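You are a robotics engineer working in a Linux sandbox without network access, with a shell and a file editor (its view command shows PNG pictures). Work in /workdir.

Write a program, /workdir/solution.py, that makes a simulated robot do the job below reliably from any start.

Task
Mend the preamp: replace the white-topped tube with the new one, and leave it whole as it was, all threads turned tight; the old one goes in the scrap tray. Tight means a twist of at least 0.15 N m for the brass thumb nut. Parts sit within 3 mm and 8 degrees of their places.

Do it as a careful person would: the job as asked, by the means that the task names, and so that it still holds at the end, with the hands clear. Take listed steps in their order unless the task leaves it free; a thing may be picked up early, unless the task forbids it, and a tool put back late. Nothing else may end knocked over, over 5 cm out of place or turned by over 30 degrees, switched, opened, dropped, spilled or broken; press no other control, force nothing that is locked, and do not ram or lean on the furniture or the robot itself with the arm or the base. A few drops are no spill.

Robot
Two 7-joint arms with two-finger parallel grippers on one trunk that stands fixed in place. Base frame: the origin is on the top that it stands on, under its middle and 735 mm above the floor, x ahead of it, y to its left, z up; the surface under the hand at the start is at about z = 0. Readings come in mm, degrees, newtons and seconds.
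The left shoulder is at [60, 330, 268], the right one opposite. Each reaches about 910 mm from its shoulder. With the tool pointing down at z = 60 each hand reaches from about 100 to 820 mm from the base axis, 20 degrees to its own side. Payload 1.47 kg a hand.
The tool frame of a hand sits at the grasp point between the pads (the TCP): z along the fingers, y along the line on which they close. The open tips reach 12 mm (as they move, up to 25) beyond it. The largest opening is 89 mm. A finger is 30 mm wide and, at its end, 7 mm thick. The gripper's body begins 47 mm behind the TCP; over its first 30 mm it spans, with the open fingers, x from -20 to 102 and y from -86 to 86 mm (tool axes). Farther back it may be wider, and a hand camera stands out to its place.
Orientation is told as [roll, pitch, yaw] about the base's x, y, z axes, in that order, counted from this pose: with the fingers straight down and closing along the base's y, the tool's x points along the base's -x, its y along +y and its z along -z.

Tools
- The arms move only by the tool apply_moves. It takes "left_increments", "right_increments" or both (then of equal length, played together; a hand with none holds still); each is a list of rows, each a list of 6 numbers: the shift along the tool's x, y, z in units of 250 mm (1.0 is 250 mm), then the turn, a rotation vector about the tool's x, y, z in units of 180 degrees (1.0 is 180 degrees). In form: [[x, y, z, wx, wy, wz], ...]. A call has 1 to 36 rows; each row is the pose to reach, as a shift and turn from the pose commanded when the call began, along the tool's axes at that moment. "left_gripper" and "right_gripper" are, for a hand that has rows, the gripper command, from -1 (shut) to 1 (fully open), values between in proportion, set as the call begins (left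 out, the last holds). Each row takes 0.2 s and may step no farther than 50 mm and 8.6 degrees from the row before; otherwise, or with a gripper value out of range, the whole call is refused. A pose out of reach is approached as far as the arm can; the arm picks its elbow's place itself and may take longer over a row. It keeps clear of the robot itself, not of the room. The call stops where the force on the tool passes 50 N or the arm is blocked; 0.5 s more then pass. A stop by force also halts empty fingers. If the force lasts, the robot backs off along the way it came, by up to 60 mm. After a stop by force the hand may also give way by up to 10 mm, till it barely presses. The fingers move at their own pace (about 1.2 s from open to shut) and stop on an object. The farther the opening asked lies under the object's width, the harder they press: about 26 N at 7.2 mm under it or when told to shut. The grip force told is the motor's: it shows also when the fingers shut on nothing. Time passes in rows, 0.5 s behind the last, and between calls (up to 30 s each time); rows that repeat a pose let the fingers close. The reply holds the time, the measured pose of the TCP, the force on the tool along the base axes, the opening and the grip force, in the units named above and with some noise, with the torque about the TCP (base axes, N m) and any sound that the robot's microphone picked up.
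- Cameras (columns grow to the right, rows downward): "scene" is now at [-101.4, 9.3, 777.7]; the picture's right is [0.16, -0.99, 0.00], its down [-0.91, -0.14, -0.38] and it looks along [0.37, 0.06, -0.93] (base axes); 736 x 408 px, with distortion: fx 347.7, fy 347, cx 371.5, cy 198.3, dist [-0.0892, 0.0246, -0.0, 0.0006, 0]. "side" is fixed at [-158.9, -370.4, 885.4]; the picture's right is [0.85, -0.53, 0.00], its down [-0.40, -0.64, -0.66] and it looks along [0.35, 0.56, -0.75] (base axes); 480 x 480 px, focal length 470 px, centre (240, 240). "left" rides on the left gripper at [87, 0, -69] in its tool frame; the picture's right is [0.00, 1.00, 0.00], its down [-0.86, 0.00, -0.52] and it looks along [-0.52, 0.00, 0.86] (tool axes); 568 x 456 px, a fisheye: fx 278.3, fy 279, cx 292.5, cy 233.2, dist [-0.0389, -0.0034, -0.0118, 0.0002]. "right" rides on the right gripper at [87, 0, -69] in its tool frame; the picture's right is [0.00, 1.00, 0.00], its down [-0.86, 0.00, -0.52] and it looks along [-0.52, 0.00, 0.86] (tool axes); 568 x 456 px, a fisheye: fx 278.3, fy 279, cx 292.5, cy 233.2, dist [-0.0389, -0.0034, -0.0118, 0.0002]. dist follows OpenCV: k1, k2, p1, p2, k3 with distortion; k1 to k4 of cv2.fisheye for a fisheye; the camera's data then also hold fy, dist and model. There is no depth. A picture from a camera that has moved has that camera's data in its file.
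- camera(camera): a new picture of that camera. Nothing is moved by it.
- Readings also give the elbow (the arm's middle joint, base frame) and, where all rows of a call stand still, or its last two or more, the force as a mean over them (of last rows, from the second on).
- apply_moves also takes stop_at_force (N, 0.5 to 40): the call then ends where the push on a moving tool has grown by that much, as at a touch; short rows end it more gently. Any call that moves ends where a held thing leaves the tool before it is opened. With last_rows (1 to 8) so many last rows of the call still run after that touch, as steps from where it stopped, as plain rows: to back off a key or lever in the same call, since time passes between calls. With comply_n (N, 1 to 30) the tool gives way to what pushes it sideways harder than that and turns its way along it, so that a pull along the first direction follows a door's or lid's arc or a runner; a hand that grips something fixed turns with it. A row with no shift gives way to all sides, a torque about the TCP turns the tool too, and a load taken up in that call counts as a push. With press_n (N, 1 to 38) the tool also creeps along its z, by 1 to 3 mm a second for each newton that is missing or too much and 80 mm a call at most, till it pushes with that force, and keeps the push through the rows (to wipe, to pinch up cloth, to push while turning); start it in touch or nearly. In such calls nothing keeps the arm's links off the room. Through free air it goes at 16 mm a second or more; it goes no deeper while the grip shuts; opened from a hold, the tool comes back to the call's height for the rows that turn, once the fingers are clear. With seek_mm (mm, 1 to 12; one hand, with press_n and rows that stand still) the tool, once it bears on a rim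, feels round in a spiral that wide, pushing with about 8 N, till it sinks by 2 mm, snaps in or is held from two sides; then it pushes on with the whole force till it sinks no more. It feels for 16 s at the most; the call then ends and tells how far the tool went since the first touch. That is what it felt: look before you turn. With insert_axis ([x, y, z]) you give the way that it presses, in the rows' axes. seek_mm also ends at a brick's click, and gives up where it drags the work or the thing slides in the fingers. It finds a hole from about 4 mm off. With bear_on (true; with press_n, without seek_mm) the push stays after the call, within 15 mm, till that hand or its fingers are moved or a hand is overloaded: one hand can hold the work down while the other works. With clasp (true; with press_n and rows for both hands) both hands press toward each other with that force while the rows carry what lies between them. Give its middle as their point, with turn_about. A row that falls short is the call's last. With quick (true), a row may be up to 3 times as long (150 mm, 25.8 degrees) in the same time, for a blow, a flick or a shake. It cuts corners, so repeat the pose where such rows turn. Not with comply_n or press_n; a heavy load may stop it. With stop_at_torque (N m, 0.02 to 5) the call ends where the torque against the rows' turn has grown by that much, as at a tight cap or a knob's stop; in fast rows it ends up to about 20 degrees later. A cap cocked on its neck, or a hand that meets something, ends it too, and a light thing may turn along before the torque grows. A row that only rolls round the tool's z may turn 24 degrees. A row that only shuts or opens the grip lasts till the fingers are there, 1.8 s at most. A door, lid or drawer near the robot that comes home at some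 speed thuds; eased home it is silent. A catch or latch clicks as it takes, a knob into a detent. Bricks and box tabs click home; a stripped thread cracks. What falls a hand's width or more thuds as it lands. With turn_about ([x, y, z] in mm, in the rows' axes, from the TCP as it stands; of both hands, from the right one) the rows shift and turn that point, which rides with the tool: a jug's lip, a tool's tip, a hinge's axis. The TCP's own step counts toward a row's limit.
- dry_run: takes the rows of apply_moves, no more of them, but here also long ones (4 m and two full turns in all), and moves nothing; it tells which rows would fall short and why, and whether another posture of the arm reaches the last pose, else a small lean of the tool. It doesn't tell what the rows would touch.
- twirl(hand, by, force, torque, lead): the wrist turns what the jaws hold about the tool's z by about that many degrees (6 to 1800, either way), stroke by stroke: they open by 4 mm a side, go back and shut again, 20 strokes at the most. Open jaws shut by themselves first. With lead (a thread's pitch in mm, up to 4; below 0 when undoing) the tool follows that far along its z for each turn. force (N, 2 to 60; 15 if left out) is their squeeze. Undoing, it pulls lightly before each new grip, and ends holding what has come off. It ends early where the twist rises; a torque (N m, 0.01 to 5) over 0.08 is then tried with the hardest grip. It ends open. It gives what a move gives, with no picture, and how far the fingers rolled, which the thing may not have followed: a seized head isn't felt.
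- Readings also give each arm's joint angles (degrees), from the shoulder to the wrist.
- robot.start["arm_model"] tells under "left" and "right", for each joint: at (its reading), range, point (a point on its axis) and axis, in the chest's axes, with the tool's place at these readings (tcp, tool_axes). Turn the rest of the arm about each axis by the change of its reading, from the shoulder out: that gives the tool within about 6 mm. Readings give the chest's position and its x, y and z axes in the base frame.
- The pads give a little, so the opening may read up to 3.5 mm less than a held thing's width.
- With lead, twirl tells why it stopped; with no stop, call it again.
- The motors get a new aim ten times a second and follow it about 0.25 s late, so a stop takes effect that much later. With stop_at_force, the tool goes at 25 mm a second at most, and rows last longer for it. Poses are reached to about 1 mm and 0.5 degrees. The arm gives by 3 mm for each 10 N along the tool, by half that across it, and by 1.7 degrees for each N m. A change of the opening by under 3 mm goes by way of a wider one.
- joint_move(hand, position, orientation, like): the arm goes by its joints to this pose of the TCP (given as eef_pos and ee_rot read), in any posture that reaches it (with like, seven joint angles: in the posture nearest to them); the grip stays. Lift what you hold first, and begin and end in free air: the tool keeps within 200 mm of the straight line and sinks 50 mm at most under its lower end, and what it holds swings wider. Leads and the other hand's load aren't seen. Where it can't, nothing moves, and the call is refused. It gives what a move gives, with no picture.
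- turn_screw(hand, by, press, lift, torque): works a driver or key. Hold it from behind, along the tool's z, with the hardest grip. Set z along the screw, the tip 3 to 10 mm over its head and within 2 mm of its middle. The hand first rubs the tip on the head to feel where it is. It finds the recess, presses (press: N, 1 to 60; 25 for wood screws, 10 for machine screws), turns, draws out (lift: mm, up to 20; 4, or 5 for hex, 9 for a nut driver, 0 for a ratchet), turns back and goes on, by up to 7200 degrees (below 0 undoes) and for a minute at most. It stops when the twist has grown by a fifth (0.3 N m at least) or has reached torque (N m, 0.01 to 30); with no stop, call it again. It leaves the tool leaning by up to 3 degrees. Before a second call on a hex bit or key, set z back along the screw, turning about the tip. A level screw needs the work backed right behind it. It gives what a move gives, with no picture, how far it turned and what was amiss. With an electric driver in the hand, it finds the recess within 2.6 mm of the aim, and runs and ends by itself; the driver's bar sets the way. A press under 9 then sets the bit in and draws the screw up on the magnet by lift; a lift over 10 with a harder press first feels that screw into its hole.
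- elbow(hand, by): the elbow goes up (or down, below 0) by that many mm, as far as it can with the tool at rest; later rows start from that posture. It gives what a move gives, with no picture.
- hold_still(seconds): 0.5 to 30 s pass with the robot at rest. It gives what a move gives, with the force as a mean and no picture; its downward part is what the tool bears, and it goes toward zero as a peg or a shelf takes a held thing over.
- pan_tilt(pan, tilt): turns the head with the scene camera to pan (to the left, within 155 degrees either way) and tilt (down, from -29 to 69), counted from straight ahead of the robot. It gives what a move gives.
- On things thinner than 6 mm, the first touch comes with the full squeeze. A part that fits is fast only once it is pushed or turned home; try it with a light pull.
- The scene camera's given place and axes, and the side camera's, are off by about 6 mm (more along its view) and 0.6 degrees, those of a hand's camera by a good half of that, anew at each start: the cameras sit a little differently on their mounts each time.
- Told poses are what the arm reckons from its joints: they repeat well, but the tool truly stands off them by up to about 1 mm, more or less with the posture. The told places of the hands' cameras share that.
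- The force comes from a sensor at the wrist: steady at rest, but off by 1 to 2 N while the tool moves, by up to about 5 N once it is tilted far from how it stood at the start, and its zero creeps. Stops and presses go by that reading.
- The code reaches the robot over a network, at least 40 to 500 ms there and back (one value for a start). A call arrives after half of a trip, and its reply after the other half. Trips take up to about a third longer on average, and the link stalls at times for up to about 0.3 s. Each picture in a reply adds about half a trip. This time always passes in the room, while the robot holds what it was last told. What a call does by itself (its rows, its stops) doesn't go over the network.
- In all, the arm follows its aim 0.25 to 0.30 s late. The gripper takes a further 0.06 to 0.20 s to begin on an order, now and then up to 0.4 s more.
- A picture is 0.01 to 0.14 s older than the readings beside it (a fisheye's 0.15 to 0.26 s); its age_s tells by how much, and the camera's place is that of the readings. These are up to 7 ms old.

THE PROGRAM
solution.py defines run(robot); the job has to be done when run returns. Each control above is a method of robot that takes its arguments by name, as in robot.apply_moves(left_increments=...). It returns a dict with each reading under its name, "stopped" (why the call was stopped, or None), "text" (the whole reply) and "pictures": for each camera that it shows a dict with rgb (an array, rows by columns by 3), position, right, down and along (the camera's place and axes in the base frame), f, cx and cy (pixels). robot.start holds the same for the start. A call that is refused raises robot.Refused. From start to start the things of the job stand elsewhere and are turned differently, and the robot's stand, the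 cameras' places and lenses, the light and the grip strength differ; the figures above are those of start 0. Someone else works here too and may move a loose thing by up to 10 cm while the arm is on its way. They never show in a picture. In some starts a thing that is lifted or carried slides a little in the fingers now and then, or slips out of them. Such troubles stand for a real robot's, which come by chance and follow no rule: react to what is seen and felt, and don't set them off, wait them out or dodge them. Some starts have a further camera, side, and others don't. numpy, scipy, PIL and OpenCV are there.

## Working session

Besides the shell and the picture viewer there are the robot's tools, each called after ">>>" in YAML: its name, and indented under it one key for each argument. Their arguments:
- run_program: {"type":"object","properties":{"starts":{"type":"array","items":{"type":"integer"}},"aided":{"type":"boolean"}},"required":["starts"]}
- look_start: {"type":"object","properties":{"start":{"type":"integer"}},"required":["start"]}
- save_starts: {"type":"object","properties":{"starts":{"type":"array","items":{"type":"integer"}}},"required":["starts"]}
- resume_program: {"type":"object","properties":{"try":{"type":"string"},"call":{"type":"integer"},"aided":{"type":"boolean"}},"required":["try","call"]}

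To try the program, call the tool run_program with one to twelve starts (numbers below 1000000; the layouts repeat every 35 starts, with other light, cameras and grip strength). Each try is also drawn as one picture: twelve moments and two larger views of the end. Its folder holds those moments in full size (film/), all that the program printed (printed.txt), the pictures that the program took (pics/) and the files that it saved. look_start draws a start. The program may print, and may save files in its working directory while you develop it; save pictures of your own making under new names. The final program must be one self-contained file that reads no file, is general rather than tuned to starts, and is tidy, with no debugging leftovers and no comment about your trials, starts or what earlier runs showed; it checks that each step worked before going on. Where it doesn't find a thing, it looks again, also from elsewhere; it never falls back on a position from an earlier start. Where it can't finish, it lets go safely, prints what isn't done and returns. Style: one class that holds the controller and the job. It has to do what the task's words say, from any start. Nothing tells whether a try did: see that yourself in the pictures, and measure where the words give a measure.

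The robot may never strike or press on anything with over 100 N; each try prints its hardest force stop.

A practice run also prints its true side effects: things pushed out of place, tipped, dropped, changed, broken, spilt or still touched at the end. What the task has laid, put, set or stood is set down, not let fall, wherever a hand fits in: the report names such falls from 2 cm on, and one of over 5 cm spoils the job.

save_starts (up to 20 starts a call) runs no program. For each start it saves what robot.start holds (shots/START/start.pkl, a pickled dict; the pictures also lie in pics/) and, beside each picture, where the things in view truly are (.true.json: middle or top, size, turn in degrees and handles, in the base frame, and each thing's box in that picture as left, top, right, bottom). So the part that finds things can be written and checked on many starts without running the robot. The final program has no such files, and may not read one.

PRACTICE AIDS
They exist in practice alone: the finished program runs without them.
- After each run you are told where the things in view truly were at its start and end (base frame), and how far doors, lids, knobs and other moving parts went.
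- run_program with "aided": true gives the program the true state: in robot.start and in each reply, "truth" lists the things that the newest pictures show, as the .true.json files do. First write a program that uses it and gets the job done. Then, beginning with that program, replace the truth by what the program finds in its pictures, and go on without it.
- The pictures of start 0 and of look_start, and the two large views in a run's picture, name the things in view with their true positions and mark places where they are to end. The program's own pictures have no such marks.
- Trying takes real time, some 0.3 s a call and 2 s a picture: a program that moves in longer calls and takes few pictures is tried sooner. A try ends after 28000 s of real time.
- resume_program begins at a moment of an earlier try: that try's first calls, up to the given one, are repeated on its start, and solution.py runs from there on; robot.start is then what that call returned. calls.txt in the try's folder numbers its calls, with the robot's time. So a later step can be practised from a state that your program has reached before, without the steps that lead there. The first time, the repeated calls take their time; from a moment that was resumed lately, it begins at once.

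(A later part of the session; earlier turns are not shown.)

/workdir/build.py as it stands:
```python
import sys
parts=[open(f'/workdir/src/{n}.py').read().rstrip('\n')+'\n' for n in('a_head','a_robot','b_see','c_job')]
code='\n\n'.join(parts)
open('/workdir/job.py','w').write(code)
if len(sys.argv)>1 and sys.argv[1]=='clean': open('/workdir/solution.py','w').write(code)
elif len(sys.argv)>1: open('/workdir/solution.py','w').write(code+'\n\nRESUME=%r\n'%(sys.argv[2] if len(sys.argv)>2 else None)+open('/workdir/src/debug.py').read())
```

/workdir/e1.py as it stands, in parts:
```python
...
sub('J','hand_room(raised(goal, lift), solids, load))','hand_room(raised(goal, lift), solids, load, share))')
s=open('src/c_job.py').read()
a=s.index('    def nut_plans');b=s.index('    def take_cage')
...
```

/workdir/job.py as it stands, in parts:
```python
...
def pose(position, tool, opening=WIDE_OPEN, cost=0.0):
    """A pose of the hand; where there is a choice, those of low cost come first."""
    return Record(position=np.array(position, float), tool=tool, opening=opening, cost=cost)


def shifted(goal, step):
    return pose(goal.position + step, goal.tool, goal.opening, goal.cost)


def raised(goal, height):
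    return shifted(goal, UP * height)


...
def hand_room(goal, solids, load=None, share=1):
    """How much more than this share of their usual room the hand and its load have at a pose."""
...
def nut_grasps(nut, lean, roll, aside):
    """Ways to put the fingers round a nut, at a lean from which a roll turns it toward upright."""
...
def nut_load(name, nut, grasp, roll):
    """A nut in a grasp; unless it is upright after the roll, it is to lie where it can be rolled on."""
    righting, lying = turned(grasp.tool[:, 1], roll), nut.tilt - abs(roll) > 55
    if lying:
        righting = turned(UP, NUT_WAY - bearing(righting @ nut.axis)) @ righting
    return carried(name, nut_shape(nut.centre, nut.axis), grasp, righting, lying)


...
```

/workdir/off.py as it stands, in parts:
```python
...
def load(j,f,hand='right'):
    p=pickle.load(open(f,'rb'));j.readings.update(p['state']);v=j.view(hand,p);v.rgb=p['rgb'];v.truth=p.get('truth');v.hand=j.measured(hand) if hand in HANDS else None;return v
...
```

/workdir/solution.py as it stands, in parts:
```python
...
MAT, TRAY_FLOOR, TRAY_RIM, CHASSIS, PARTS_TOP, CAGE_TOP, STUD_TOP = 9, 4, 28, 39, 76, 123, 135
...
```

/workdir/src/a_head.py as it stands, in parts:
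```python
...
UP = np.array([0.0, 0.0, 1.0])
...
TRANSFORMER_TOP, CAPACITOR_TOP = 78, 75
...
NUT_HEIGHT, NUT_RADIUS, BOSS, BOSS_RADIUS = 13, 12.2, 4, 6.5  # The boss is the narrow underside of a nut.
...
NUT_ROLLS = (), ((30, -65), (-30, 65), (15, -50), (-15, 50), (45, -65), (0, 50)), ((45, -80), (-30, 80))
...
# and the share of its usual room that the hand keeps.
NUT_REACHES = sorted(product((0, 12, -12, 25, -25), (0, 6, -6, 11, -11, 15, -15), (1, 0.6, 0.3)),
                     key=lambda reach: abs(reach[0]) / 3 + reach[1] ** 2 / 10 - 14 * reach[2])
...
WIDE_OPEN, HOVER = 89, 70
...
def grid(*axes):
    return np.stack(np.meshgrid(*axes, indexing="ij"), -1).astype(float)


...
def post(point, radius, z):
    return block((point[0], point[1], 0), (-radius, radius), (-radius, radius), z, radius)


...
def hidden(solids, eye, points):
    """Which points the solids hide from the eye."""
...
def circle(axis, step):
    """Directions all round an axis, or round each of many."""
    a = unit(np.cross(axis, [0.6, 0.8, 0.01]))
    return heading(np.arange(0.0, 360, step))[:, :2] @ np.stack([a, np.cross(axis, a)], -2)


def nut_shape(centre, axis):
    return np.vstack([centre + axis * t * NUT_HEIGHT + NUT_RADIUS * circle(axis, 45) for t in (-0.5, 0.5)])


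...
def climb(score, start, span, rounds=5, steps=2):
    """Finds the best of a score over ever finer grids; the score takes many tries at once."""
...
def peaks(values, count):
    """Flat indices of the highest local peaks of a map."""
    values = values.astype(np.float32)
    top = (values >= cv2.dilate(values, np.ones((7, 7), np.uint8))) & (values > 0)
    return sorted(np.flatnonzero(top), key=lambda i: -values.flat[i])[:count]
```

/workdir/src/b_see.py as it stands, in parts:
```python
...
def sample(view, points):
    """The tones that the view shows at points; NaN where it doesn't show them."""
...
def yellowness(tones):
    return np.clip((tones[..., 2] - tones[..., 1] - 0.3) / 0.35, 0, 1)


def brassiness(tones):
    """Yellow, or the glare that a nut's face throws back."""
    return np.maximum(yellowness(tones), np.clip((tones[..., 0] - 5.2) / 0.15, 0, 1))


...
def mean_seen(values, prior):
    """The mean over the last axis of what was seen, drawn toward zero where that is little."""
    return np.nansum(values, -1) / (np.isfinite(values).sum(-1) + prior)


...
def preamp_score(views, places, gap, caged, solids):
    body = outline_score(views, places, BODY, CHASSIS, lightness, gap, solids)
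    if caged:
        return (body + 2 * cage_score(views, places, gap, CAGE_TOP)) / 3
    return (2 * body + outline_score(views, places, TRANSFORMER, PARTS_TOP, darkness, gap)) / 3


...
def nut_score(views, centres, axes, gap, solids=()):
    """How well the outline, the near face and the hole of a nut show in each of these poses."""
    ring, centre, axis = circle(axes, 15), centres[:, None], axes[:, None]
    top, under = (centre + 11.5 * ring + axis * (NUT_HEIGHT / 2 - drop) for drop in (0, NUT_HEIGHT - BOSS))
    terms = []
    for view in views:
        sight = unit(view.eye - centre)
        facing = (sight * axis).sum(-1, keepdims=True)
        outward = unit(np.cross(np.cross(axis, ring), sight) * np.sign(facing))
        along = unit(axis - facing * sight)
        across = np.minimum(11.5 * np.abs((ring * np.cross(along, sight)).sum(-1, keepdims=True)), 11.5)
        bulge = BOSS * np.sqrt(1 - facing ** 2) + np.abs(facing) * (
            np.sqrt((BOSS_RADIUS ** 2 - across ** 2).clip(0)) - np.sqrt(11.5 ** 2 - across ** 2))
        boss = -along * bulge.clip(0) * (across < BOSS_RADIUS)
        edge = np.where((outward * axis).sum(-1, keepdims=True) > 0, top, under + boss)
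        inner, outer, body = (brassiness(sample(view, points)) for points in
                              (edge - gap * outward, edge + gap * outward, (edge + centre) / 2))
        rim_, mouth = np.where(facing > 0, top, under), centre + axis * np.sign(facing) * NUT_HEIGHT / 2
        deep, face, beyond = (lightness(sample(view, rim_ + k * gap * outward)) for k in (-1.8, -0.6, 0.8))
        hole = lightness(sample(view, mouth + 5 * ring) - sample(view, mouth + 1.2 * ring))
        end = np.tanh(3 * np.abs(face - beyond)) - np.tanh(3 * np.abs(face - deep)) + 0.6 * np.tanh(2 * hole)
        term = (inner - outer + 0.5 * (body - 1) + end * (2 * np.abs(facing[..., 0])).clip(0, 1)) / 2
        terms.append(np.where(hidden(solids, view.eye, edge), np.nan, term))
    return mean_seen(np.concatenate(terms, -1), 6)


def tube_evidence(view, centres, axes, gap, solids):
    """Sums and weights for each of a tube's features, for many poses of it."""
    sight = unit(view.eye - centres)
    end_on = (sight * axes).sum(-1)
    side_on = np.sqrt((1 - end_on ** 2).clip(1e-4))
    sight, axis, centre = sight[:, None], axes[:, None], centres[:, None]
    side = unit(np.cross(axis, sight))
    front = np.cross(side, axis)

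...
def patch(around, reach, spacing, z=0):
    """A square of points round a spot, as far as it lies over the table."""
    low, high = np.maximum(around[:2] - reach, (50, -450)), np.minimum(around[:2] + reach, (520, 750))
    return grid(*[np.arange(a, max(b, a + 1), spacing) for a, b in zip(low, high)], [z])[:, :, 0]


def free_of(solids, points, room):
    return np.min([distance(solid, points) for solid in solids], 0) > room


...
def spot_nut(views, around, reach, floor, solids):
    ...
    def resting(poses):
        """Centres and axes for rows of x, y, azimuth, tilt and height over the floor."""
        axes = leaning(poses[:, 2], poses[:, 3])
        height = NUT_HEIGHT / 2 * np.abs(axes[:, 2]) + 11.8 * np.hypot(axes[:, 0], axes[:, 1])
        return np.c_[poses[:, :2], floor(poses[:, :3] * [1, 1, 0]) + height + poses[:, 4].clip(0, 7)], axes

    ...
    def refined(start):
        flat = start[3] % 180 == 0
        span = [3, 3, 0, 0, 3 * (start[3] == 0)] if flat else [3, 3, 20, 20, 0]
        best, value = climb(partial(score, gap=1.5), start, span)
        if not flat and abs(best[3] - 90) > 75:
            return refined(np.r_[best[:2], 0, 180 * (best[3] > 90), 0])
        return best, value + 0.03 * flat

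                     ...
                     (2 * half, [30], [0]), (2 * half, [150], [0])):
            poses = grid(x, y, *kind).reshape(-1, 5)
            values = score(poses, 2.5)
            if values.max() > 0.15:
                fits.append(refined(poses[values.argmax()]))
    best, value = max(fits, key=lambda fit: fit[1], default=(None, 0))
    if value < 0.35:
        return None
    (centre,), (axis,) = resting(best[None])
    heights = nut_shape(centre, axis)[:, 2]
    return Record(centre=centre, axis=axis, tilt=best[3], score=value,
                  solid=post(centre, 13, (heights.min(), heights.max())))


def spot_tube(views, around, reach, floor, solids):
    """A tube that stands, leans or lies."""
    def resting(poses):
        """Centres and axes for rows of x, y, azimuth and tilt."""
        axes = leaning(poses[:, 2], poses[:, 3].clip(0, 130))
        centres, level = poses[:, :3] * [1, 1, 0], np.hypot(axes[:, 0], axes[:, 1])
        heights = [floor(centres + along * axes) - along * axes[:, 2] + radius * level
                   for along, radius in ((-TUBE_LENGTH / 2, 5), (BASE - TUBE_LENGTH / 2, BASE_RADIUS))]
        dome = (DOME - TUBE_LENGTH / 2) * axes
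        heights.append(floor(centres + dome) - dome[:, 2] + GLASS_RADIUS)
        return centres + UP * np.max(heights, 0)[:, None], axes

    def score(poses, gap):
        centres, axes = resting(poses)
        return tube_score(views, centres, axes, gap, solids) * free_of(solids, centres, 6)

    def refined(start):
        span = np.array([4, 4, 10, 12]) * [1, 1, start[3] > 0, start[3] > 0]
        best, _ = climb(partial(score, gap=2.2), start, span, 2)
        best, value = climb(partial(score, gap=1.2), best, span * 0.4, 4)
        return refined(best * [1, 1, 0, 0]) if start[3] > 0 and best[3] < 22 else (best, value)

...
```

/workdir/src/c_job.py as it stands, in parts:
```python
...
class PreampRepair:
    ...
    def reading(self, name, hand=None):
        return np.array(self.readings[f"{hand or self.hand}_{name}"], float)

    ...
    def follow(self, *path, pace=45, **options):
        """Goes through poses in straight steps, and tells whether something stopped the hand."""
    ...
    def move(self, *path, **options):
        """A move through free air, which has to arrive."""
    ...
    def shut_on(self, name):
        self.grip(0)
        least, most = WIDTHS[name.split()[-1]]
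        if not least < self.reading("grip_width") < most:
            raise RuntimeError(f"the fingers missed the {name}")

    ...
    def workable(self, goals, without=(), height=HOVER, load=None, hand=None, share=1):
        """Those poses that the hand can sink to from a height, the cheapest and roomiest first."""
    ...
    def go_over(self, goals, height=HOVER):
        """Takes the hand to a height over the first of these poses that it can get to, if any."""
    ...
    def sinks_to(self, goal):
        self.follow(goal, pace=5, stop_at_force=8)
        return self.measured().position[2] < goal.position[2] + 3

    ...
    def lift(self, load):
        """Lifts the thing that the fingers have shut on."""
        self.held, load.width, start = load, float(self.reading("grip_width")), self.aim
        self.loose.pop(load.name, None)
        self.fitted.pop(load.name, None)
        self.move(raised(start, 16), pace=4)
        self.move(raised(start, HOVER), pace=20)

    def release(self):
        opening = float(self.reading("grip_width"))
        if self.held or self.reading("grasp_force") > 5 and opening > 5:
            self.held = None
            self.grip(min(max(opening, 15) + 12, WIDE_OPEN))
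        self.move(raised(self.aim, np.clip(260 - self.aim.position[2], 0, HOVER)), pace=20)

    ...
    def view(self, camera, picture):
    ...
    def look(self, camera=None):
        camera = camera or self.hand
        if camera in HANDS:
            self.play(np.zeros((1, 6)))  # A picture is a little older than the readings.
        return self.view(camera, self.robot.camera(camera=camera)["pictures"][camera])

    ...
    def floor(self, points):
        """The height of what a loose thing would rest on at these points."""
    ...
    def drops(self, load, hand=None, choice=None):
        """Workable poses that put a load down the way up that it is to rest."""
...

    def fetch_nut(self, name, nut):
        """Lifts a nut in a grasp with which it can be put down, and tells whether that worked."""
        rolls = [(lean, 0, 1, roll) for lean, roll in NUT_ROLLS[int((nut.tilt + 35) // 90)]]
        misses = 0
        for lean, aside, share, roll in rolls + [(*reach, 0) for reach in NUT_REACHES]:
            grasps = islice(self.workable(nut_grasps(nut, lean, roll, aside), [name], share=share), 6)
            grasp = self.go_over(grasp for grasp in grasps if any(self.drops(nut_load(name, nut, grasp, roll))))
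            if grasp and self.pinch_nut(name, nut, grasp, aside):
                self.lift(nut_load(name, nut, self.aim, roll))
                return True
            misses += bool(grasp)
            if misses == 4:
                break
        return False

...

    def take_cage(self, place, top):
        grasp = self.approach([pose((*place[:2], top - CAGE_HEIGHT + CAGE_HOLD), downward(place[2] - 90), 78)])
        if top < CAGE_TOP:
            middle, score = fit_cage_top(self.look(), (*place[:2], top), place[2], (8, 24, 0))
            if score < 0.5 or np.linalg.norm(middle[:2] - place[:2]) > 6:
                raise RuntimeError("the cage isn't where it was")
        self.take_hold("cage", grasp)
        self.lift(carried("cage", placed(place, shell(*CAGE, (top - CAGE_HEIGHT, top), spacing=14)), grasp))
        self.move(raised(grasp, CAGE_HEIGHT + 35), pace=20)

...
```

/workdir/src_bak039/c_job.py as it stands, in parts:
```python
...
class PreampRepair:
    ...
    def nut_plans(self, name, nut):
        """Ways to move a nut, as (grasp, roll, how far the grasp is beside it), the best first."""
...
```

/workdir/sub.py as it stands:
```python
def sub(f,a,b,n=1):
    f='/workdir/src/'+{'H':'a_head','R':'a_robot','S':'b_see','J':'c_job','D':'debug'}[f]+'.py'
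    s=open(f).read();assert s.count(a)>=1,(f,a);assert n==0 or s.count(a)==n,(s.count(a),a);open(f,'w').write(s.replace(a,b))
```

```bash
cd /workdir; cat > e4.py <<'E'
from sub import sub
sub('S','TRANSFORMER, PARTS_TOP,','TRANSFORMER, TRANSFORMER_TOP,')
sub('H','(0, 6, -6, 11, -11, 15, -15)','(0, 5.5, -5.5, 9, -9, 12, -12)')
sub('S','''        across = np.minimum(11.5 * np.abs((ring * np.cross(along, sight)).sum(-1, keepdims=True)), 11.5)
        bulge = BOSS * np.sqrt(1 - facing ** 2) + np.abs(facing) * (
            np.sqrt((BOSS_RADIUS ** 2 - across ** 2).clip(0)) - np.sqrt(11.5 ** 2 - across ** 2))
        boss = -along * bulge.clip(0) * (across < BOSS_RADIUS)
''','''        across = 11.5 * (ring * np.cross(along, sight)).sum(-1, keepdims=True)
        narrow, wide = (np.sqrt((radius ** 2 - across ** 2).clip(0)) for radius in (BOSS_RADIUS, 11.5))
        boss = -along * (narrow > 0) * (BOSS * np.sqrt(1 - facing ** 2) - (wide - narrow) * np.abs(facing)).clip(0)
''')
sub('S','''def tube_evidence''','''def nut_colour(views, centre, axis, solids=()):
    """How much of a nut in this pose shows yellow; bright steel has its glare, but not its colour."""
    points = centre + 2 * axis + np.vstack([radius * circle(axis, 30) for radius in (6, 9)])
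    return mean_seen(np.concatenate([
        np.where(hidden(solids, view.eye, points), np.nan, yellowness(sample(view, points))) for view in views]), 6)


def tube_evidence''')
s=open('src/b_see.py').read()
a=s.index('        return best, value + 0.03 * flat');b=s.index('def spot_tube')
s=s[:a]+'''        (centre,), (axis,) = resting(best[None])
        heights = nut_shape(centre, axis)[:, 2]
        return Record(centre=centre, axis=axis, tilt=best[3], score=value + 0.03 * flat,
                      solid=post(centre, 13, (heights.min(), heights.max())))

    plane = patch(around, reach, 2.5)
    plane[..., 2] = floor(plane) + 9
    tones = np.stack([sample(view, plane) for view in views], -2)
    brass = mean_seen(brassiness(tones) + yellowness(tones), 0.5) / 2
    fits = []
    for seed in peaks((cv2.blur(brass, (7, 7)) - 0.15) * free_of(solids, plane, 6), 6):
        x, y = plane.reshape(-1, 3)[seed, :2, None] + np.arange(-6, 7, 3)
        half = np.arange(0, 180, 30)
        for kind in (([0], [0], [0, 5]), ([0], [180], [0]), (half, [90], [0]), (half + 180, [90], [0]),
                     (2 * half, [30], [0]), (2 * half, [150], [0])):
            poses = grid(x, y, *kind).reshape(-1, 5)
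            values = score(poses, 2.5)
            if values.max() > 0.15:
                fits.append(refined(poses[values.argmax()]))
    return max((fit for fit in fits if fit.score > 0.26 and nut_colour(views, fit.centre, fit.axis, solids) > 0.42),
               key=lambda fit: fit.score, default=None)


'''+s[b:]
open('src/b_see.py','w').write(s)
s=open('src/c_job.py').read()
a=s.index('    def fetch_nut');b=s.index('    def take_cage')
s=s[:a]+'''    def nut_plans(self, name, nut, lean, aside, share, roll):
        """Grasps in which the fingers shut on the nut alone, and with which it can be put down."""
        solids = self.solids(name)
        grasps = (grasp for grasp in self.workable(nut_grasps(nut, lean, roll, aside), [name], share=share)
                  if hand_room(pose(grasp.position, grasp.tool, 23 if grasp.opening > 28 else 12),
                               solids, None, share) > 0)
        return (grasp for grasp in islice(grasps, 6) if any(self.drops(nut_load(name, nut, grasp, roll))))

    def fetch_nut(self, name, nut):
        """Lifts a nut, and tells whether the hand had room for that."""
        rolls = [(lean, 0, 1, roll) for lean, roll in NUT_ROLLS[int((nut.tilt + 35) // 90)]]
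        misses = 0
        for *reach, roll in rolls + [(*reach, 0) for reach in NUT_REACHES]:
            if misses < 4 and (grasp := self.go_over(self.nut_plans(name, nut, *reach, roll))):
                if self.sinks_to(shifted(grasp, self.nut_shift(name, nut) / 2)):
                    self.shut_on(name)
                    self.lift(nut_load(name, nut, self.aim, roll))
                    return True
                self.move(raised(grasp, HOVER), pace=20)
                misses += 1
        return False

    def nut_shift(self, name, nut):
        """Sees that a nut is still under the hand, and tells how far off it shows from there."""
        views = [self.look()]
        if hidden(self.solids(name, "tray", back=190), views[0].eye, nut.centre - 4 * UP):
            return np.zeros(3)
        centre, score = climb(lambda centres: nut_score(
            views, centres, np.tile(nut.axis, (len(centres), 1)), 1.5), nut.centre, (2, 2, 0))
        if score < 0.2 and nut_colour(views, nut.centre, nut.axis) < 0.55:
            raise RuntimeError(f"the {name} isn't where it was")
        return centre - nut.centre

'''+s[b:]
open('src/c_job.py','w').write(s)
sub('J','''        """Lifts the thing that the fingers have shut on."""
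        self.held, load.width, start = load, float(self.reading("grip_width")), self.aim
        self.loose.pop(load.name, None)
        self.fitted.pop(load.name, None)
        self.move(raised(start, 16), pace=4)
        self.move(raised(start, HOVER), pace=20)
''','''        """Lifts the thing that the fingers have shut on, unless it is caught."""
        self.held, load.width = load, float(self.reading("grip_width"))
        start, fitted = self.aim, dict(self.fitted)
        self.loose.pop(load.name, None)
        self.fitted.pop(load.name, None)
        pull = 35 if load.name in fitted and "tube" in load.name else 9
        if self.follow(raised(start, HOVER), pace=5, stop_at_force=pull):
            self.follow(start, pace=5, stop_at_force=pull + 5)
            self.fitted = fitted
            self.release()
            raise RuntimeError(f"the {load.name} is caught")
''')
E
python3 e4.py; python3 build.py; grep -h -B3 -A1 'heard: pop' runs/039_start{29,30,32,33}/log.txt | cut -c1-150; time python3 t22.py 042
```

```text
   = fit_tube [243.94, 174.83, 77.0] 0.23
332 t644 r 14 {'stop_at_force': 8} [244.  175.8 104.6] [-0. 15. 90.] F [-0.1 -0.4  0.1] Mz 0.0 w 44.8 q [ 83  32 -14  92   2  70 159] 
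333 t646 r 1 {'gripper': -1.0} [243.9 175.7 104.8] [-0. 15. 90.] F [-0.3 -0.4  0.3] Mz 0.0 w 26.8 q [ 83  32 -14  92   2  70 159] 
334 t648 r 6  [244.1 176.2 120.6] [-0. 15. 90.] F [-0.3 -0.3 -0.4] Mz 0.01 w 26.8 q [ 83  31 -14  91   2  72 159]  heard: pop
335 t649 r 4  [243.6 176.4 174.8] [-0. 15. 90.] F [-0.1 -0.3 -0.4] Mz 0.0 w 26.8 q [ 83  28 -14  87   1  80 160] 
--
   = fit_tube [243.14, 171.75, 77.0] 0.2
281 t503 r 14 {'stop_at_force': 8} [243.3 173.  104.4] [  -0.   -0. -105.] F [0.1 0.4 0.1] Mz 0.01 w 45.1 q [ 54  22  18 111  -9  49   1] 
282 t505 r 1 {'gripper': -1.0} [243.6 172.7 104.8] [   0.   -0. -105.] F [ 2.3 -0.2  0.1] Mz -0.01 w 26.9 q [ 54  22  18 111  -9  49   1] 
283 t507 r 6  [242.8 173.1 120.9] [   0.   -0. -105.] F [ 0.1  0.8 -0.4] Mz 0.01 w 26.9 q [ 53  20  18 110  -8  51   1]  heard: pop
284 t508 r 4  [243.5 172.7 175.1] [   0.    0. -105.] F [ 0.   0.7 -0.3] Mz 0.0 w 26.9 q [ 52  16  19 107  -6  58  -1] 
--
   = fit_tube [245.96, 177.45, 77.0] 0.23
332 t690 r 14 {'stop_at_force': 8} [244.9 178.6 104.3] [ 0. 15. 90.] F [-0.2  0.4  0. ] Mz -0.01 w 44.7 q [106  40 -44  91  22  73 147] 
333 t692 r 1 {'gripper': -1.0} [245.5 178.6 104.5] [ 0. 15. 90.] F [0.2 0.4 0.1] Mz -0.01 w 26.8 q [106  40 -44  91  22  73 147] 
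334 t694 r 6  [245.  179.1 120.7] [ 0. 15. 90.] F [-0.1  0.5 -0.3] Mz -0.01 w 26.8 q [106  39 -44  90  21  75 147]  heard: pop
335 t696 r 4  [244.9 178.9 174.7] [ 0. 15. 90.] F [-0.1  0.6 -0.5] Mz -0.01 w 26.8 q [106  36 -46  86  18  82 148] 
--
   = fit_tube [243.6, 172.97, 77.0] 0.2
293 t622 r 14 {'stop_at_force': 8} [244.5 174.7 104.5] [   0.    0. -105.] F [ 0.   0.3 -0.2] Mz 0.0 w 45.2 q [ 62  21   8 111  -4  48  -2] 
294 t624 r 1 {'gripper': -1.0} [245.1 174.6 105.4] [   0.    0. -105.] F [0.7 0.1 0.3] Mz 0.0 w 26.8 q [ 62  21   8 111  -4  48  -2] 
295 t626 r 6  [244.  174.5 121.5] [   0.    0. -105.] F [ 0.2  0.3 -0.3] Mz 0.0 w 26.8 q [ 62  20   8 110  -4  50  -2]  heard: pop
296 t627 r 4  [244.7 174.5 175.1] [   0.    0. -105.] F [ 0.1  0.1 -0.3] Mz 0.01 w 26.8 q [ 62  16   9 106  -3  58  -3] 
Counter({'ok': 190, 'off': 15, 'ok-none': 4, 'none': 3}) cpu 1.7
042_start0 323 331 off true [237. 183.  52.] 140 seen 3 d 18 got [232.02 183.06  49.84] 0 0.37
042_start0 538 551 none true [264. -50.  16.] 180 seen 4 d 2 got
042_start0 604 617 none true [264. -50.  16.] 180 seen 4 d 2 got
042_start1 151 151 off true [177. -12.  16.] 0 seen 1 d 84 got [177.12 -12.67  18.95] 161 0.64
042_start1 262 268 off true [237. 235.  45.] 0 seen 0 d 48 got [237.32 231.69  51.03] 146 0.41
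042_start11 167 176 off true [285. 203.  48.] 36 seen 3 d 1 got [286.09 202.73  51.03] 146 0.79
042_start11 851 859 off true [292. 256.  51.] 55 seen 3 d 4 got [292.72 255.42  50.22] 0 0.38
042_start19 153 161 off true [270. 209. 129.] 0 seen 1 d 47 got [269.9  215.08 135.6 ] 82 0.57
042_start22 490 498 off true [284. 225.  52.] 85 seen 2 d 38 got [280.79 224.    52.16] 49 0.48
042_start22 502 510 off true [284. 225.  52.] 85 seen 2 d 3 got [277.98 222.21  51.28] 143 0.5
042_start22 732 740 off true [282. 228.  51.] 90 seen 2 d 5 got [279.48 226.59  52.27] 129 0.32
042_start24 408 417 off true [288. 165.  45.] 180 seen 2 d 22 got [288.79 163.97  45.5 ] 0 0.48
042_start24 464 473 off true [227.  53.  16.] 180 seen 3 d 60 got [226.18  51.67  16.16] 0 0.54
042_start24 508 517 off true [227.  52.  16.] 180 seen 2 d 166 got [228.79  51.14  16.44] 0 0.72
042_start24 625 633 off true [309. 166.  45.] 0 seen 2 d 38 got [307.78 166.61  48.44] 164 0.34
042_start34 530 534 none true [283. 163.  51.] 90 seen 1 d 42 got
042_start34 617 629 off true [283. 163.  51.] 90 seen 4 d 1 got [283.59 163.36  51.9 ] 136 0.35
042_start6 530 538 off true [239. 169.  47.] 20 seen 1 d 22 got [237.86 167.64  50.21] 152 0.58
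ok scores [0.27 0.3  0.32 0.45 0.63 0.84]
real	3m12.231s
user	6m15.275s
sys	0m0.820s
```

```bash
cd /workdir && ls && wc -l src/*.py && cat build.py
```

```text
__pycache__
build.py
crop1.py
dat.py
e1.py
e2.py
e3.py
e4.py
exp.py
exp2.py
job.py
lg.sh
lib.py
lq.sh
mont.py
nl.sh
off.py
pics
runs
sh.sh
shots
solution.py
src
src_bak026
src_bak031
src_bak033
src_bak036
src_bak039
start0
sub.py
summ.py
summ2.py
t1.py
t10.py
t11.py
t12.py
t13.py
t14.py
t15.py
t16.py
t17.py
t18.py
t19.py
t2.py
t20.py
t21.py
t22.pkl
t22.py
t23.pkl
t23.py
t24.py
t3.py
t4.py
t5.py
t6.py
t7.py
t8.py
t9.py
v
vis.py
x_drop.py
  235 src/a_head.py
  173 src/a_robot.py
  458 src/b_see.py
  855 src/c_job.py
   68 src/debug.py
 1789 total
import sys
parts=[open(f'/workdir/src/{n}.py').read().rstrip('\n')+'\n' for n in('a_head','a_robot','b_see','c_job')]
code='\n\n'.join(parts)
open('/workdir/job.py','w').write(code)
if len(sys.argv)>1 and sys.argv[1]=='clean': open('/workdir/solution.py','w').write(code)
elif len(sys.argv)>1: open('/workdir/solution.py','w').write(code+'\n\nRESUME=%r\n'%(sys.argv[2] if len(sys.argv)>2 else None)+open('/workdir/src/debug.py').read())
```

```bash
cd /workdir && cat src/a_head.py src/a_robot.py
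```

```text
"""Mends the preamp: swaps its white-topped tube for the new one and closes it up again.

Lengths are in mm and angles in degrees. A "place" is (x, y, turn) on the table. The preamp's own
axes start in the middle of its cage: u points to its back and v to its left.
"""
import re
from collections import defaultdict
from functools import lru_cache, partial
from heapq import heappop, heappush
from itertools import islice, product, tee
from types import SimpleNamespace as Record

import cv2
import numpy as np
from scipy.optimize import least_squares
from scipy.spatial.transform import Rotation

UP = np.array([0.0, 0.0, 1.0])
HANDS = ("right", "left")

# Heights over the table.
MAT, TRAY_FLOOR, TRAY_RIM, CHASSIS, CAGE_TOP, STUD_TOP = 9, 4, 28, 39, 123, 135
TRANSFORMER_TOP, CAPACITOR_TOP = 78, 75
# The preamp's parts, in its own axes.
BOARD = (-60, 120), (-240, 240)
BODY = (-45, 105), (-105, 105)
TRANSFORMER = (56, 98), (19, 80)
CAPACITORS = (77, -69, 0), (77, -30, 0)
KNOBS = (-58, -45), (-82, 82)
RING_STANDS = (-15, 180, 0), (75, 180, 0)
CAGE = (-28, 28), (-83, 83)
TRAY = (-57, 57), (-42, 42)
STUD_V, SOCKET_V = 68, 26
NUTS = {"right nut": -STUD_V, "left nut": STUD_V}
CAGE_HEIGHT, HOLE_RADIUS, THREAD_TURNS, PITCH = 84, 3.3, 6, 1.0
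NUT_HEIGHT, NUT_RADIUS, BOSS, BOSS_RADIUS = 13, 12.2, 4, 6.5  # The boss is the narrow underside of a nut.
# A tube, along its axis: pins, brown base, glass, and a dome round DOME.
PINS, BASE, DOME, TUBE_LENGTH, BASE_RADIUS, GLASS_RADIUS = 11, 29.5, 60.3, 74, 14.6, 13.7
FLAT_TILT = 91.7  # from the vertical, of a tube that lies on level ground
# Where parts wait on the free end of the mat, in the board's axes.
WAITING = {"cage": (-15, -204), "new tube": (92, -215), "old tube": (92, -215),
           "left nut": (40, -158), "right nut": (94, -158)}
# A tube or a nut that is laid at this spot, with its top this way, is easy to stand up.
LYING_SPOT, TUBE_WAY, NUT_WAY = (40, -190), 235, 205
# How a nut gets back upright, by the quarter turns that it is off: the hand's lean as it takes the
# nut and its roll from there, after which the nut falls the rest of a quarter turn.
NUT_ROLLS = (), ((30, -65), (-30, 65), (15, -50), (-15, 50), (45, -65), (0, 50)), ((45, -80), (-30, 80))
# How to get at a nut in a tight spot: the hand's lean, how far beside the nut the fingers go down,
# and the share of its usual room that the hand keeps.
NUT_REACHES = sorted(product((0, 12, -12, 25, -25), (0, 5.5, -5.5, 9, -9, 12, -12), (1, 0.6, 0.3)),
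                     key=lambda reach: abs(reach[0]) / 3 + reach[1] ** 2 / 10 - 14 * reach[2])
# How far the TCP is over the underside of what the hand holds from above.
NUT_HOLD, TUBE_HOLD, CAGE_HOLD = 27.5, 65, 83
# What the opening reads with a thing between the fingers.
WIDTHS = {"nut": (9, 27.5), "tube": (23, 33), "cage": (52, 60)}
# The hand's turns against the preamp as a tube goes in (clear of the posts, with the red mark in
# view), and their costs.
FITTING_TURNS = (-52, 0), (45, 3)
# How far back from a point and how high over it the hand is held to look at it, best first.
CLOSE_UP = (90, 100), (40, 120), (140, 115), (90, 160), (0, 160), (-50, 190)
FROM_ABOVE = (20, 85), (0, 120), (-40, 130), (60, 130)
TIGHT = 0.28  # N m, with a margin over what is asked
# Joint angles of an arm that is out of the way, and of one that is about to work.
PARKED = {"right": (-20, -30, 0, 120, 0, 90, 0), "left": (-168, 25, 0, 95, 0, 60, 0)}
READY = {"right": (45, -10, 0, 105, 0, 85, 0), "left": (-25, -20, 0, 105, 0, 95, 0)}
HAND_CAMERA = np.array([87.0, 0.0, -69.0])
ROW_UNITS = np.array([250, 250, 250, 180, 180, 180])
WIDE_OPEN, HOVER = 89, 70


# ---------------------------------------------------------------------------------- geometry

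def unit(v):
    return v / (np.linalg.norm(v, axis=-1, keepdims=True) + 1e-9)


def heading(angle):
    a = np.radians(angle)
    return np.stack([np.cos(a), np.sin(a), np.zeros_like(a)], -1)


def bearing(v):
    return np.degrees(np.arctan2(v[1], v[0]))


def leaning(azimuth, tilt):
    """The direction that leans from the vertical by tilt toward azimuth."""
    t = np.radians(tilt)[..., None]
    return heading(azimuth) * np.sin(t) + UP * np.cos(t)


def wrapped(angle):
    return (angle + 180) % 360 - 180


def turned(axis, angle):
    return Rotation.from_rotvec(np.asarray(axis) * angle, degrees=True).as_matrix()


def turn_between(a, b):
    """The rotation vector from orientation a to b, in the axes of a."""
    return Rotation.from_matrix(a.T @ b).as_rotvec(degrees=True)


def aligning(a, b):
    """The least rotation that takes direction a to b."""
    return turned(unit(np.cross(a, b)), np.degrees(np.arccos(np.clip(a @ b, -1, 1))))


def downward(yaw):
    """The tool's axes with the fingers straight down."""
    return turned(UP, yaw) @ np.diag([-1.0, 1.0, -1.0])


def grid(*axes):
    return np.stack(np.meshgrid(*axes, indexing="ij"), -1).astype(float)


def placed(place, points):
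    """Points given in a thing's own axes, for one place of it or for many."""
    place, points = np.asarray(place, float)[..., None, :], np.asarray(points, float)
    c, s = np.cos(np.radians(place[..., 2])), np.sin(np.radians(place[..., 2]))
    u, v, z = points[..., 0], points[..., 1], points[..., 2]
    return np.stack([place[..., 0] + c * u - s * v, place[..., 1] + s * u + c * v, z + 0 * c], -1)


def rim(shape, z, spacing=10):
    """Points round a rectangle, and their outward normals."""
    points, normals = [], []
    for k in (0, 1):
        low, high = shape[1 - k]
        for t in np.linspace(low + 5, high - 5, int((high - low) / spacing) + 1):
            for side, sign in zip(shape[k], (-1, 1)):
                points.append((side, t, z) if k == 0 else (t, side, z))
                normals.append((sign, 0, 0) if k == 0 else (0, sign, 0))
    return np.array(points, float), np.array(normals, float)


def block(place, u, v, z, corner=0):
    """An upright box with rounded corners."""
    middle = placed(place, [[np.mean(u), np.mean(v), np.mean(z)]])[0]
    return Record(middle=middle, axes=turned(UP, place[2]), corner=corner, top=z[1],
                  half=np.ptp([u, v, z], axis=1) / 2)


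def post(point, radius, z):
    return block((point[0], point[1], 0), (-radius, radius), (-radius, radius), z, radius)


def outside(a, b):
    """The signed distance from a shape, given the distances along two of its axes."""
    return np.hypot(np.maximum(a, 0), np.maximum(b, 0)) + np.minimum(np.maximum(a, b), 0)


def beside(solid, points):
    """The signed distance of points from a solid, as seen from above."""
    d = np.abs((points - solid.middle) @ solid.axes) - solid.half + solid.corner
    return outside(d[..., 0], d[..., 1]) - solid.corner


def distance(solid, points):
    return outside(beside(solid, points), np.abs(points[..., 2] - solid.middle[2]) - solid.half[2])


def hidden(solids, eye, points):
    """Which points the solids hide from the eye."""
    covered, span = np.zeros(points.shape[:-1], bool), np.vstack([eye, points.reshape(-1, 3)]).T.copy()
    low, high = span.min(1), span.max(1)
    for solid in solids:
        if (np.abs(solid.middle - (low + high) / 2) > (high - low) / 2 + np.abs(solid.axes) @ solid.half).any():
            continue
        start, way = (eye - solid.middle) @ solid.axes, (points - eye) @ solid.axes + 1e-9
        half = solid.half - np.array([0.2, 0.2, 0]) * solid.corner
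        a, b = (-half - start) / way, (half - start) / way
        covered |= np.minimum(a, b).max(-1).clip(0) < np.maximum(a, b).min(-1).clip(None, 1)
    return covered


def shell(x, y, z, far_y=None, spacing=7):
    """Points on a box whose width may change from y at z[0] to far_y at z[1]."""
    far_y = far_y or y
    counts = [int(abs(b - a) / spacing) + 2 for a, b in (x, far_y, z)]
    s = grid(*[np.linspace(0, 1, n) for n in counts]).reshape(-1, 3)
    a, b, c = s[((s == 0) | (s == 1)).any(1)].T
    across = (1 - c) * (y[0] + b * (y[1] - y[0])) + c * (far_y[0] + b * (far_y[1] - far_y[0]))
    return np.c_[x[0] + a * (x[1] - x[0]), across, z[0] + c * (z[1] - z[0])]


def circle(axis, step):
    """Directions all round an axis, or round each of many."""
    a = unit(np.cross(axis, [0.6, 0.8, 0.01]))
    return heading(np.arange(0.0, 360, step))[:, :2] @ np.stack([a, np.cross(axis, a)], -2)


def nut_shape(centre, axis):
    return np.vstack([centre + axis * t * NUT_HEIGHT + NUT_RADIUS * circle(axis, 45) for t in (-0.5, 0.5)])


def tube_shape(centre, axis):
    profile = ((0, 9), (PINS, 15), (BASE, 15), (45, 14), (DOME, 14), (TUBE_LENGTH, 3))
    return np.vstack([centre + axis * (t - TUBE_LENGTH / 2) + r * circle(axis, 45) for t, r in profile])


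def chassis_solids(place):
    """The row of knobs, the preamp's body and what is fixed on top of it."""
    return ([block(place, *KNOBS, (MAT, 34)), block(place, *BODY, (MAT, CHASSIS)),
             block(place, *TRANSFORMER, (CHASSIS, TRANSFORMER_TOP))]
            + [post(can, 12, (CHASSIS, CAPACITOR_TOP)) for can in placed(place, CAPACITORS)])


def tube_solid(tube):
    level = np.hypot(*tube.axis[:2])
    length, height = 15 + 22 * level, 15 + 22 * abs(tube.axis[2])
    return block((*tube.centre[:2], bearing(tube.axis)), (-length, length), (-15, 15),
                 (tube.centre[2] - height, tube.centre[2] + height), 15)


def climb(score, start, span, rounds=5, steps=2):
    """Finds the best of a score over ever finer grids; the score takes many tries at once."""
    best, span = np.array(start, float), np.array(span, float)
    moves = grid(*[np.linspace(-1, 1, 2 * steps + 1) if s else [0] for s in span])
    for _ in range(rounds):
        tries = best + moves.reshape(-1, len(span)) * span
        values = np.concatenate([score(tries[i:i + 4000]) for i in range(0, len(tries), 4000)])
        best, span = tries[np.argmax(values)], span / 2
    return best, values.max()


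def peaks(values, count):
    """Flat indices of the highest local peaks of a map."""
    values = values.astype(np.float32)
    top = (values >= cv2.dilate(values, np.ones((7, 7), np.uint8))) & (values > 0)
    return sorted(np.flatnonzero(top), key=lambda i: -values.flat[i])[:count]


# ---------------------------------------------------------------------------------- hand and arm

def pose(position, tool, opening=WIDE_OPEN, cost=0.0):
    """A pose of the hand; where there is a choice, those of low cost come first."""
    return Record(position=np.array(position, float), tool=tool, opening=opening, cost=cost)


def shifted(goal, step):
    return pose(goal.position + step, goal.tool, goal.opening, goal.cost)


def raised(goal, height):
    return shifted(goal, UP * height)


def between(a, b, share):
    return pose(a.position + (b.position - a.position) * share,
                a.tool @ turned(turn_between(a.tool, b.tool), share))


def tip_reach(opening):
    return float(np.interp(opening, [12, 25, 35, 50, 70, 89], [25, 24.8, 24.2, 22.3, 18.4, 11.8]))


def hand_shape(opening):
    """The hand's convex parts in the tool's axes: (fingers, the rest, what its camera can't see)."""
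    tip, pad = tip_reach(opening), opening / 2
    finger = [shell((-15, 15), (pad, pad + 7), (tip, tip - 12)),
              shell((-15, 15), (pad, pad + 13), (tip - 12, tip - 42))]
    knuckle = [shell((-18, 18), (pad, pad + 14), (tip - 42, tip - 72), (pad - 5, pad + 43), 10),
               shell((-18, 18), (pad - 5, pad + 48), (tip - 72, tip - 90), spacing=12)]
    body = [shell((-22, 38), (-52, 52), (-47, -160), spacing=14)]
    behind = [shell((68, 112), (-15, 15), (-66, -106), spacing=12),
              shell((38, 68), (-15, 15), (-85, -130), spacing=15),
              shell((-58, -22), (-30, 30), (-88, -127), spacing=14)]
    return (finger + [part * [1, -1, 1] for part in finger],
            knuckle + [part * [1, -1, 1] for part in knuckle] + body, behind)


@lru_cache(None)
def hand_points(opening):
    """Points on the hand, and the room that each of them needs."""
    fingers, body, behind = hand_shape(opening)
    fingers, rest = np.vstack(fingers), np.vstack(body + behind)
    return np.vstack([fingers, rest]), np.repeat([2, 7], [len(fingers), len(rest)])


def hand_room(goal, solids, load=None, share=1):
    """How much more than this share of their usual room the hand and its load have at a pose."""
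    points, needs = hand_points(round(goal.opening))
    over_table = (goal.position[2] + points @ goal.tool[2] - needs)[needs > 2].min()
    needs = needs * share
    if load is not None:
        points, needs = np.vstack([points, load]), np.r_[needs, np.full(len(load), 6)]
    points = goal.position + points @ goal.tool.T
    near = [solid for solid in solids if beside(solid, goal.position) < 220]
    return min([over_table] + [(distance(solid, points) - needs).min() for solid in near])


def arm_at(model, angles):
    """The arm's joints and its tool's pose at these joint angles."""
    angles = np.array(angles, float)
    turn, shift, joints, axes = np.eye(3), model.chest, [], []
    steps = turned(model.axis, (angles - model.at)[:, None])
    for point, axis, step in zip(model.point, model.axis, steps):
        joints.append(turn @ point + shift)
        axes.append(turn @ axis)
        turn = turn @ step
        shift = joints[-1] - turn @ point
    arm = pose(turn @ model.tcp + shift, turn @ model.tool_axes.T)
    arm.angles, arm.joints, arm.axes = angles, np.array(joints), np.array(axes)
    return arm


def posture(model, goal):
    """The arm as near to a pose as it gets with its elbow up; "fits" tells if it gets there."""
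    upright = np.array([0, 0, 0.02, 0, 0, 0])

    def misses(angles):
        arm = arm_at(model, np.r_[angles, 0])
        return np.r_[arm.position - goal.position, 200 * (arm.tool - goal.tool)[:, 2], upright @ angles]

    def slopes(angles):
        arm = arm_at(model, np.r_[angles, 0])
        motion = np.c_[np.cross(arm.axes, arm.position - arm.joints),
                       200 * np.cross(arm.axes, arm.tool[:, 2])]
        return np.vstack([np.radians(motion[:6]).T, upright])

    low, high = np.array([[-130, -85, -42, 25, -110, 15], [130, 90, 42, 180, 110, 165]])
    swing = bearing(goal.position - 200 * goal.tool[:, 2] - model.point[0]) * model.axis[0, 2]
    start = np.clip([swing, -10, 0, 110, 0, 80], low + 1, high - 1)
    best = least_squares(misses, start, slopes, (low, high), ftol=1e-3, max_nfev=40)
    arm = arm_at(model, np.r_[best.x, 0])
    roll = turn_between(arm.tool, goal.tool)[2] * np.sign(arm.axes[6] @ arm.tool[:, 2])
    arm = arm_at(model, np.r_[best.x, roll])
    arm.fits = np.linalg.norm(best.fun[:6]) < 1.5 and abs(roll) < 165
    return arm


def arm_room(arm, solids):
    """How much room the forearm and the wrist have."""
    bends = [arm.joints[3], arm.joints[5], arm.position - 247 * arm.tool[:, 2],
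             arm.position - 170 * arm.tool[:, 2]]
    spine = np.vstack([np.linspace(a, b, 5)[1:] for a, b in zip(bends, bends[1:])])
    others = [solid for solid in solids if beside(solid, arm.joints[0]) > 0]  # all but its own stand
    return min([spine[:, 2].min() - MAT] + [distance(solid, spine).min() for solid in others]) - 55


def tube_grasps(tube):
    """Ways to take a tube between the fingers, sorted into kinds by how it would sit in the hand."""
    if tube.tilt == 0:
        choices = [(yaw, 53, 45, 0) for yaw in range(0, 360, 15)]
    else:
        choices = [(bearing(tube.axis) + flip + skew, along, opening, cost + (48 - along) / 7)
                   for flip in (0, 180) for along in (48, 36, 28, 20)
                   for skew, opening, cost in ((0, 54, 0), (0, 42, 2), (0, 36, 5), (12, 46, 5), (-12, 46, 5))]
    kinds = defaultdict(list)
    for yaw, along, opening, cost in choices:
        for lean in range(-60, 61, 15):
            tool = downward(yaw) @ turned((0, 1, 0), lean)
            fingers = tool[:, 2]
            position = tube.centre + tube.axis * (along - TUBE_LENGTH / 2) - 12 * fingers
            grasp = pose(position, tool, opening, cost + (lean / 15) ** 2 / 2 + abs(lean) / 10)
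            grasps = kinds[(along, *np.round(tube.axis @ tool, 1)[::2])]
            if tube.tilt <= 65:
                grasps.append(grasp)
                continue
            # The fingers' corners reach only so deep under the middle of a lying tube.
            corner = 12.8 * abs(fingers[2]) + 15 * abs(tool[2, 0])
            for depth, extra in ((10.5, 0), (4, 6), (-1.5, 20))[:3 if abs(lean) <= 15 else 2]:
                grasps.append(pose(position + UP * (corner - depth), tool, opening, grasp.cost + extra))
    return list(kinds.values())


def carried(name, points, grasp, righting=np.eye(3), lying=False):
    """A thing in the hand: its outline in the tool's axes, and the tool's axes to put it down with."""
    return Record(name=name, points=(points - grasp.position) @ grasp.tool, resting=righting @ grasp.tool,
                  lying=lying)


def nut_grasps(nut, lean, roll, aside):
    """Ways to put the fingers round a nut, at a lean from which a roll turns it toward upright."""
    way, rim_, faces = bearing(nut.axis), (40, 34, 30), (26, 20)
    if nut.tilt % 180 == 0:
        choices = [(yaw, rim_, 0) for yaw in range(0, 360, 15)]
    elif roll:
        choices = [(way + 180 * (roll > 0), rim_, 0)]
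    else:
        choices = [(way + turn + skew, faces if turn % 180 else rim_, abs(skew))
                   for turn in range(0, 360, 90 if abs(nut.tilt - 90) < 25 else 180) for skew in (0, -16, 16)]
    offset = lean / 4.5, 0, NUT_HEIGHT / 2 - NUT_HOLD - min(abs(lean) / 6, 3.3)
    tools = [(downward(yaw) @ turned((0, 1, 0), lean), -aside * heading(yaw), openings, cost)
             for yaw, openings, cost in choices]
    return [pose(nut.centre + step + tool @ offset, tool, opening, cost + 6 * k)
            for tool, step, openings, cost in tools for k, opening in enumerate(openings)]


def nut_load(name, nut, grasp, roll):
    """A nut in a grasp; unless it is upright after the roll, it is to lie where it can be rolled on."""
    righting, lying = turned(grasp.tool[:, 1], roll), nut.tilt - abs(roll) > 55
    if lying:
        righting = turned(UP, NUT_WAY - bearing(righting @ nut.axis)) @ righting
    return carried(name, nut_shape(nut.centre, nut.axis), grasp, righting, lying)


def tube_load(name, tube, grasp, lying=False):
    """A tube as it comes to be in a grasp, whose pads turn it square to them."""
    across = grasp.tool[:, 1]
    axis = unit(tube.axis - across * (tube.axis @ across))
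    way = bearing(axis)
    righting = (turned(UP, TUBE_WAY - way) @ aligning(axis, leaning(way, FLAT_TILT)) if lying else
                aligning(axis, UP))
    return carried(name, tube_shape(tube.centre, axis), grasp, righting, lying)
```

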